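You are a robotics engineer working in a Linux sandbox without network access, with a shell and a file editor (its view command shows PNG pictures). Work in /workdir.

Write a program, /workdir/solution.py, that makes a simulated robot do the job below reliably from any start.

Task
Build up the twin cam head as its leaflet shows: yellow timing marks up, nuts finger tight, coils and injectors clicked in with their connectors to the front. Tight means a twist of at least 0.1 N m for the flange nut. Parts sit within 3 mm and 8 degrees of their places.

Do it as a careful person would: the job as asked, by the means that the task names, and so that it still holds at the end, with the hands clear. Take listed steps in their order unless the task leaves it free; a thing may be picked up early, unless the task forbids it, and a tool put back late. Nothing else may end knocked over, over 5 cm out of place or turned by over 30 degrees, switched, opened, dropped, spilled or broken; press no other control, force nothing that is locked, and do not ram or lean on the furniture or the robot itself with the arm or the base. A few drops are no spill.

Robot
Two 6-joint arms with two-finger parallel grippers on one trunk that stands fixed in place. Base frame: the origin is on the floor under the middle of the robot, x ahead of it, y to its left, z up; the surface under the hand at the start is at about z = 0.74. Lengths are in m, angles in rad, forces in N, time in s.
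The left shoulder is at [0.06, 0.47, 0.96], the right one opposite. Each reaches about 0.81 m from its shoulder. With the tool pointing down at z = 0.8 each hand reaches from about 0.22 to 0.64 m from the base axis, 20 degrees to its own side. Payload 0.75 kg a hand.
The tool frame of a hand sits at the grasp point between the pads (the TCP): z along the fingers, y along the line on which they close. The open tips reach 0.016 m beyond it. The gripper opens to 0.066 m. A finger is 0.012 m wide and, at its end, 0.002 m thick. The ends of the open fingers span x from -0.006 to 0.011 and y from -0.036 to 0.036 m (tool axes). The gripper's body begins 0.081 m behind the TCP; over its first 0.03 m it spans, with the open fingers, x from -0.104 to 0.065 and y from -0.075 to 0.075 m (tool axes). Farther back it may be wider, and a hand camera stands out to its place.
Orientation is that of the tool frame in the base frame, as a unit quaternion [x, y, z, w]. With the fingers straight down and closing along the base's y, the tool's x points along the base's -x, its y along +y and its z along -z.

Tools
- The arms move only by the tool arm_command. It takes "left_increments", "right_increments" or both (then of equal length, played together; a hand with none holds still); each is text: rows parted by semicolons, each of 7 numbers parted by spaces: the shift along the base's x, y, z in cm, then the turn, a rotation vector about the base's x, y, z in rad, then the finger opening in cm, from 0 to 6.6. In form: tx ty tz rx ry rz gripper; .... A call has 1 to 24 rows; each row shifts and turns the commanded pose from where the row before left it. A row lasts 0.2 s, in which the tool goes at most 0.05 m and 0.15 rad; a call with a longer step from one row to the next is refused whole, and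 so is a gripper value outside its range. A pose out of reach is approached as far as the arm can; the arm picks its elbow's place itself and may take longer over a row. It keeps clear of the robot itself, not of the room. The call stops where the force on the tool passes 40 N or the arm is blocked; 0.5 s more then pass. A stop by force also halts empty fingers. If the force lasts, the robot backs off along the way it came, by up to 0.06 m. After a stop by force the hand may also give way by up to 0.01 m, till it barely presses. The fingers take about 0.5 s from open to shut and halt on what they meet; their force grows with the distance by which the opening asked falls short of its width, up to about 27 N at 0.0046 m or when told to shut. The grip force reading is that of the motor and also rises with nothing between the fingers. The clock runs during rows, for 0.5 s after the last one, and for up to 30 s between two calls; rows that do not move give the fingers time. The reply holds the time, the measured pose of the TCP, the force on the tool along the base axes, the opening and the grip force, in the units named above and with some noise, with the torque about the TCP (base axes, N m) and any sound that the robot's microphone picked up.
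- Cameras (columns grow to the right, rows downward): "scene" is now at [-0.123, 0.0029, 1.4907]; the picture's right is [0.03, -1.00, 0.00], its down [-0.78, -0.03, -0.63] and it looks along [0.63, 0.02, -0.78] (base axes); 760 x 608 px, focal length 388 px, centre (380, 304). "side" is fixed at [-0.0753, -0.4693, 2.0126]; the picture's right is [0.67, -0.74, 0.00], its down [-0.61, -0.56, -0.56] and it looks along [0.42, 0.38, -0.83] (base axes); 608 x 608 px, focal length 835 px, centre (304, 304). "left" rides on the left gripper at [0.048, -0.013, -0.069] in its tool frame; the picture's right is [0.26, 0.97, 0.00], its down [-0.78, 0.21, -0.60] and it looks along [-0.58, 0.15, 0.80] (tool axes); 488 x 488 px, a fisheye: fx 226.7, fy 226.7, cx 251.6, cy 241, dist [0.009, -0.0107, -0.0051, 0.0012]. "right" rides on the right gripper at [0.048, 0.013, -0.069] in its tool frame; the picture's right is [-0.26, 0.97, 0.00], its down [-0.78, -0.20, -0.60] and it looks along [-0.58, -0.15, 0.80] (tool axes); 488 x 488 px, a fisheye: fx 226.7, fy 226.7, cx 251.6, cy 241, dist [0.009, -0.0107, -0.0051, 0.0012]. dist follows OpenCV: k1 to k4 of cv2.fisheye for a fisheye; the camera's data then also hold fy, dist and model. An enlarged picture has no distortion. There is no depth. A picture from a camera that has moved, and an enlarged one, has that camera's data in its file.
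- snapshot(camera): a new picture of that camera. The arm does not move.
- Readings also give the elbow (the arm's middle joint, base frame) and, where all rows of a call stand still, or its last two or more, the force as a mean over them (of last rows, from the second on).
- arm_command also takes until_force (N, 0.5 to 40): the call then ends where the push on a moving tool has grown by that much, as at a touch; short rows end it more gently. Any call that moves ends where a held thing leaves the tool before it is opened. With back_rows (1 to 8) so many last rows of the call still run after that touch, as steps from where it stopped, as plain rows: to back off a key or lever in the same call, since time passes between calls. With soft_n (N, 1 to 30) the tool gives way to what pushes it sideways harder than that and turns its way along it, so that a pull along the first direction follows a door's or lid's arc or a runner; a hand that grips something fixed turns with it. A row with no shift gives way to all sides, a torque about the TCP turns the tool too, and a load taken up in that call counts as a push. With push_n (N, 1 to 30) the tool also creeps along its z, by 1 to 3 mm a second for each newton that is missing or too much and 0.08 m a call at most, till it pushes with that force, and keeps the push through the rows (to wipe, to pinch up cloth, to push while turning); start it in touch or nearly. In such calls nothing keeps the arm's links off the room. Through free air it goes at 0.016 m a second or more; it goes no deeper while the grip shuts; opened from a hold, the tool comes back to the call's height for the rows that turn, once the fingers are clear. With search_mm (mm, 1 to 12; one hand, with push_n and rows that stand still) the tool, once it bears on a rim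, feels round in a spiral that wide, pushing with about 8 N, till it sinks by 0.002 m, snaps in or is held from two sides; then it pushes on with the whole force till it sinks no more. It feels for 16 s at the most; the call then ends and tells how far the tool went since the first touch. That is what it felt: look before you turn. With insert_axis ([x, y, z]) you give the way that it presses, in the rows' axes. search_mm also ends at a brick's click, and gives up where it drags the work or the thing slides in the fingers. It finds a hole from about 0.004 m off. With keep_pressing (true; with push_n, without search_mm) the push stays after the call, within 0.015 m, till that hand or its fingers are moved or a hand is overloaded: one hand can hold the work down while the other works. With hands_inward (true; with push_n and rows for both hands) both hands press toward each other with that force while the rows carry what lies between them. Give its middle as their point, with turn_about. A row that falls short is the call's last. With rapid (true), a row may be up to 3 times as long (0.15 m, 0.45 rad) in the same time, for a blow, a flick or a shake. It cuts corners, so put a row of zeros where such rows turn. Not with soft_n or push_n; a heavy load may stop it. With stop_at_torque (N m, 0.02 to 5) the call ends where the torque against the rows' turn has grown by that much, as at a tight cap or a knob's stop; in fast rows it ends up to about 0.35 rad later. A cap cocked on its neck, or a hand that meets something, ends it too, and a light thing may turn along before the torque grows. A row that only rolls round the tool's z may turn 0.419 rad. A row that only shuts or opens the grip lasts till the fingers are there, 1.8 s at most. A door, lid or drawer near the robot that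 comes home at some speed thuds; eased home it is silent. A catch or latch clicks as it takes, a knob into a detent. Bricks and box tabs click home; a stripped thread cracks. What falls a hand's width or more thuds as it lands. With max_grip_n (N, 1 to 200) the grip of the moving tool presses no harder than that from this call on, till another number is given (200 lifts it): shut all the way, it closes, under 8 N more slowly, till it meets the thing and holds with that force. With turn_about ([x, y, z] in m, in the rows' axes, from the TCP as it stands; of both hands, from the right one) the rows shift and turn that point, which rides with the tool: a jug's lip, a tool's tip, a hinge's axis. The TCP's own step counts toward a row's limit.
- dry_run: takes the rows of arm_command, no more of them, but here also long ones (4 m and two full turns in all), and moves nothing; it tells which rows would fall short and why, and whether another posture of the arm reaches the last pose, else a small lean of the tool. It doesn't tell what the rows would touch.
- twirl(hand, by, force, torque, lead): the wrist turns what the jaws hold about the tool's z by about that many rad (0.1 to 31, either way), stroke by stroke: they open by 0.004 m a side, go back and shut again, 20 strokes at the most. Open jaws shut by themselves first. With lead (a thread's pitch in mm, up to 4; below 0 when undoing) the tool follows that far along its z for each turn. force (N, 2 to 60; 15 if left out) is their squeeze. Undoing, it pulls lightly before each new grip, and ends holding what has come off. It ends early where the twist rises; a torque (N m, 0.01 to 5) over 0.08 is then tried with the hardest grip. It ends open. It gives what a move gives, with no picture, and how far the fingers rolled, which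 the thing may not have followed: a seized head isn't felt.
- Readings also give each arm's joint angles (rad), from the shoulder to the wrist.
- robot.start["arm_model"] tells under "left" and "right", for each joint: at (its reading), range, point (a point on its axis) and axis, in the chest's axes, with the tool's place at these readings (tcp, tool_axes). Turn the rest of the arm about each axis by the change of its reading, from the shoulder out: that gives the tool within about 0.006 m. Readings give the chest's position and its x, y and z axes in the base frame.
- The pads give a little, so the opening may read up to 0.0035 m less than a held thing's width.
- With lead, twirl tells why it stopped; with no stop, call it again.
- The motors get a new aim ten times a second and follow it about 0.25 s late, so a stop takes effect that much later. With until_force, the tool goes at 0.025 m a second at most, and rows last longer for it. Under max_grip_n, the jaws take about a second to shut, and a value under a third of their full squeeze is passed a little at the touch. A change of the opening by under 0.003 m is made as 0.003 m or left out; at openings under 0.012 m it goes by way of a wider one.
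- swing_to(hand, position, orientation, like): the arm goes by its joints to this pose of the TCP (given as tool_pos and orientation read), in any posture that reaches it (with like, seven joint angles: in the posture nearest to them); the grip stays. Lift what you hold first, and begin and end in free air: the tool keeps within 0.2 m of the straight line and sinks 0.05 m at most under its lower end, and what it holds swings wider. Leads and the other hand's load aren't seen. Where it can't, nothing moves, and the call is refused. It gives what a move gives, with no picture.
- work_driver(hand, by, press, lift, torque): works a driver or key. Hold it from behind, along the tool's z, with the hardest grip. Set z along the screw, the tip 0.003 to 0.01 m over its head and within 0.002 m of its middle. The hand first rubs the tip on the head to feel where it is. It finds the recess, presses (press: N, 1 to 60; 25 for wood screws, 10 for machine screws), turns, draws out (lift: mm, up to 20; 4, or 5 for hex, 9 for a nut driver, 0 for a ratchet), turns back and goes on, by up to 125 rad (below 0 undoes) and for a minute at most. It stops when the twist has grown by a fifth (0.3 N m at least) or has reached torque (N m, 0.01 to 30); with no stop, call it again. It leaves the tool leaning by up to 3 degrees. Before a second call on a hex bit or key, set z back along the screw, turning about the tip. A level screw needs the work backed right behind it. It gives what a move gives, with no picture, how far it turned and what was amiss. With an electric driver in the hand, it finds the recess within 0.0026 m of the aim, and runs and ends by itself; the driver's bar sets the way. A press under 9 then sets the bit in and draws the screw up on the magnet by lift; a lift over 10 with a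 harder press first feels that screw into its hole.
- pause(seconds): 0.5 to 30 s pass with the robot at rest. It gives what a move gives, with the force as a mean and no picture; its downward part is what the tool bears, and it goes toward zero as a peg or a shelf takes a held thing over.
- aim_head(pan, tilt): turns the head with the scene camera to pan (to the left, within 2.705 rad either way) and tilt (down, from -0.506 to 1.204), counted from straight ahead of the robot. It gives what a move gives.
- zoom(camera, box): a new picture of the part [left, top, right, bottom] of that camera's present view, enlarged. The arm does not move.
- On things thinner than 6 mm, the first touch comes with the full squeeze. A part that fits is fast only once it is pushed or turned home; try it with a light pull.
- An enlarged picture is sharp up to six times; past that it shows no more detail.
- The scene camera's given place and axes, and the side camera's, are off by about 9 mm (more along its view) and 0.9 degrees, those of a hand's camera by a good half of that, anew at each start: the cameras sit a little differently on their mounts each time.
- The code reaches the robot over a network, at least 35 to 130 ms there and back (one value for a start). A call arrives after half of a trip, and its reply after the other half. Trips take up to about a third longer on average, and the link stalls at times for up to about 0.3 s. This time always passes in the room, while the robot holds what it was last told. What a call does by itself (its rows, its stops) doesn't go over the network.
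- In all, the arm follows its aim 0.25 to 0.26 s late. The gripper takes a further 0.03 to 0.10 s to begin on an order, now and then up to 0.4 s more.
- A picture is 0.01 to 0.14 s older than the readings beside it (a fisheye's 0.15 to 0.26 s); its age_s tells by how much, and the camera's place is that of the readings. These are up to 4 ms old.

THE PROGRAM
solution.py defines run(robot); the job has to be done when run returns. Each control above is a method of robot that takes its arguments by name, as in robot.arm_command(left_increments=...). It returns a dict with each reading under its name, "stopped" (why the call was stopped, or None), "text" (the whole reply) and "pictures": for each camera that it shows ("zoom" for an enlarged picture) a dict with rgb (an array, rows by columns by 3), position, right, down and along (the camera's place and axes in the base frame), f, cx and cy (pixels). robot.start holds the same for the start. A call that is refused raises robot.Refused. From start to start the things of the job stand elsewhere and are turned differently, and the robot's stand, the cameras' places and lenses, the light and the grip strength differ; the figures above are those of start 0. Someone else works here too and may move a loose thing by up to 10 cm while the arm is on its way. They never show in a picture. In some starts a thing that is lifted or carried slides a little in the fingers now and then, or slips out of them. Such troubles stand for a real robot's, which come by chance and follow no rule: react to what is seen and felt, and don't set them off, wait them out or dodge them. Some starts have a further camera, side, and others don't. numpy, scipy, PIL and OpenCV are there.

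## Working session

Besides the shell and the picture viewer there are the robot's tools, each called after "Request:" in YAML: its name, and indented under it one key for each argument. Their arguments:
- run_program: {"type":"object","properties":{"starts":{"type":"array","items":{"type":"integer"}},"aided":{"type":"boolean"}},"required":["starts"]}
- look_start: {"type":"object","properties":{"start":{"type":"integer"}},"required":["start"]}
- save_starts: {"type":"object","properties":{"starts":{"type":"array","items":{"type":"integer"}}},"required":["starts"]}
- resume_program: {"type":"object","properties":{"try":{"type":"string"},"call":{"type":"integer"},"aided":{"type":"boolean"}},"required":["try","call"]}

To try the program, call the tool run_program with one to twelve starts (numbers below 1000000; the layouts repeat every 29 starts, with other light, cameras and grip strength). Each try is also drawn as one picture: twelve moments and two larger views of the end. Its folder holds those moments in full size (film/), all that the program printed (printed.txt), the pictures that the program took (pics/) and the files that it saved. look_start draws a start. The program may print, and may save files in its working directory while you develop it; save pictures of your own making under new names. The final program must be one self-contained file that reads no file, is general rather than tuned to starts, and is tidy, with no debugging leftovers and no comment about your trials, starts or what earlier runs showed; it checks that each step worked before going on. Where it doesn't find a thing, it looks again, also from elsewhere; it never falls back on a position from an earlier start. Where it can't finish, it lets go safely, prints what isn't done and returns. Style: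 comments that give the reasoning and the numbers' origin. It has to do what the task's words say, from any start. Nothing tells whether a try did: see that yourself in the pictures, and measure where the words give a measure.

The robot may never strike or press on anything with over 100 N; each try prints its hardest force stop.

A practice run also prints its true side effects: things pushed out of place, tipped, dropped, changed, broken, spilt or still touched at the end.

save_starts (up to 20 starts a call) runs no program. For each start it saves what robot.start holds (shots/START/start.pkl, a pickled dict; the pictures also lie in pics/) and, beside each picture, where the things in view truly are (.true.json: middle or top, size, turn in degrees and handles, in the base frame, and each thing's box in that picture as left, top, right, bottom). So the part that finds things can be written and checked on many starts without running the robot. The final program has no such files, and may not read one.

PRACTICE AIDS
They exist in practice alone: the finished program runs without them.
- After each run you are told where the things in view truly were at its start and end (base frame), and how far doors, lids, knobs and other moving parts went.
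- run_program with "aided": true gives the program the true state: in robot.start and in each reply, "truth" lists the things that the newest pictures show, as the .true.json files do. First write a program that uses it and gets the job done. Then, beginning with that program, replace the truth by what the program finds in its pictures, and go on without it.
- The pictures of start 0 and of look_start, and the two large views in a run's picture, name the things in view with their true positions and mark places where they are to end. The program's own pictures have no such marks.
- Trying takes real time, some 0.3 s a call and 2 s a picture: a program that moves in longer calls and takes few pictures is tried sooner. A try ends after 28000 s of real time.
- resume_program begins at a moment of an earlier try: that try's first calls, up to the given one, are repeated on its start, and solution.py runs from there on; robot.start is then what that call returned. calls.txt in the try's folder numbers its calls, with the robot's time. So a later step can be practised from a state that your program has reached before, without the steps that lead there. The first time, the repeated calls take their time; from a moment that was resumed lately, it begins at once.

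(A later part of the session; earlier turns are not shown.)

View /workdir/tmp/ends_082c.jpg

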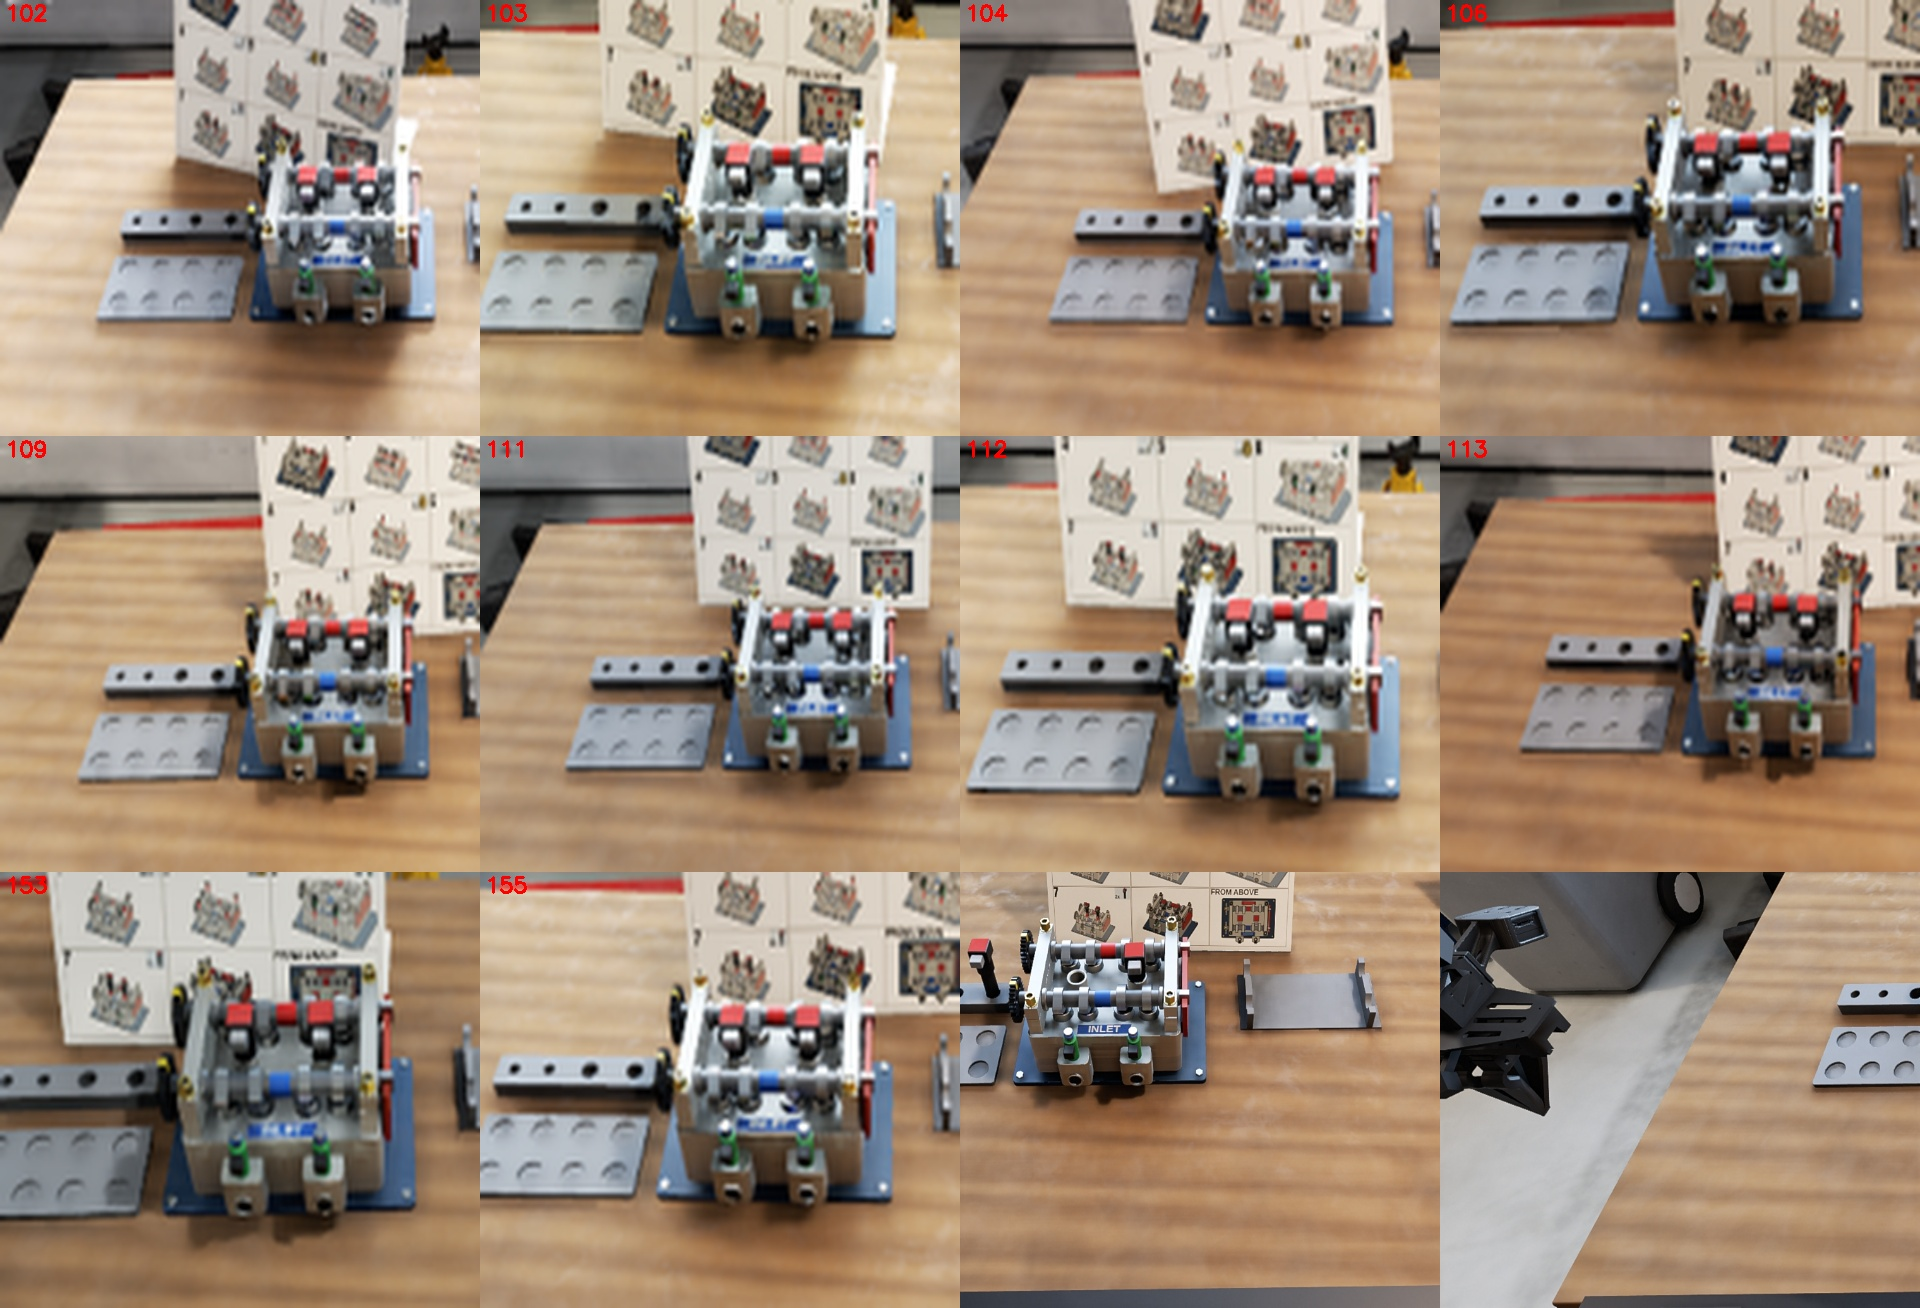

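```bash
cd /workdir; for s in 102 112; do echo == $s; grep -n -i "stop\|force" runs/082_start$s/calls.txt | head; done; grep -h Setback runs/082_*/printed.txt | sort | uniq -c; grep -n "def fit_nut" -A75 solution.py | grep -n -i "tight\|N m\|twist" | cut -c1-200
```

```text
== 102
== 112
      1 Setback: the bridge is not where it was.
      3 Setback: the bridge slipped out of the fingers.
      3 Setback: the camshaft slipped out of the fingers.
      2 Setback: the coil slipped out of the fingers.
      1 Setback: the fingers do not get to the camshaft.
      6 Setback: the fingers do not get to the nut.
      1 Setback: the fingers missed the nut.
      2 Setback: the injector does not go in.
      2 Setback: the left arm was stopped on its way.
      2 Setback: the nut has slid in the fingers.
      2 Setback: the nut is not where it was.
      1 Setback: the tappet does not go in.
46:2481-        round its corners.  That takes about 0.2 N m, and forces them apart by up to 2 mm."""
```

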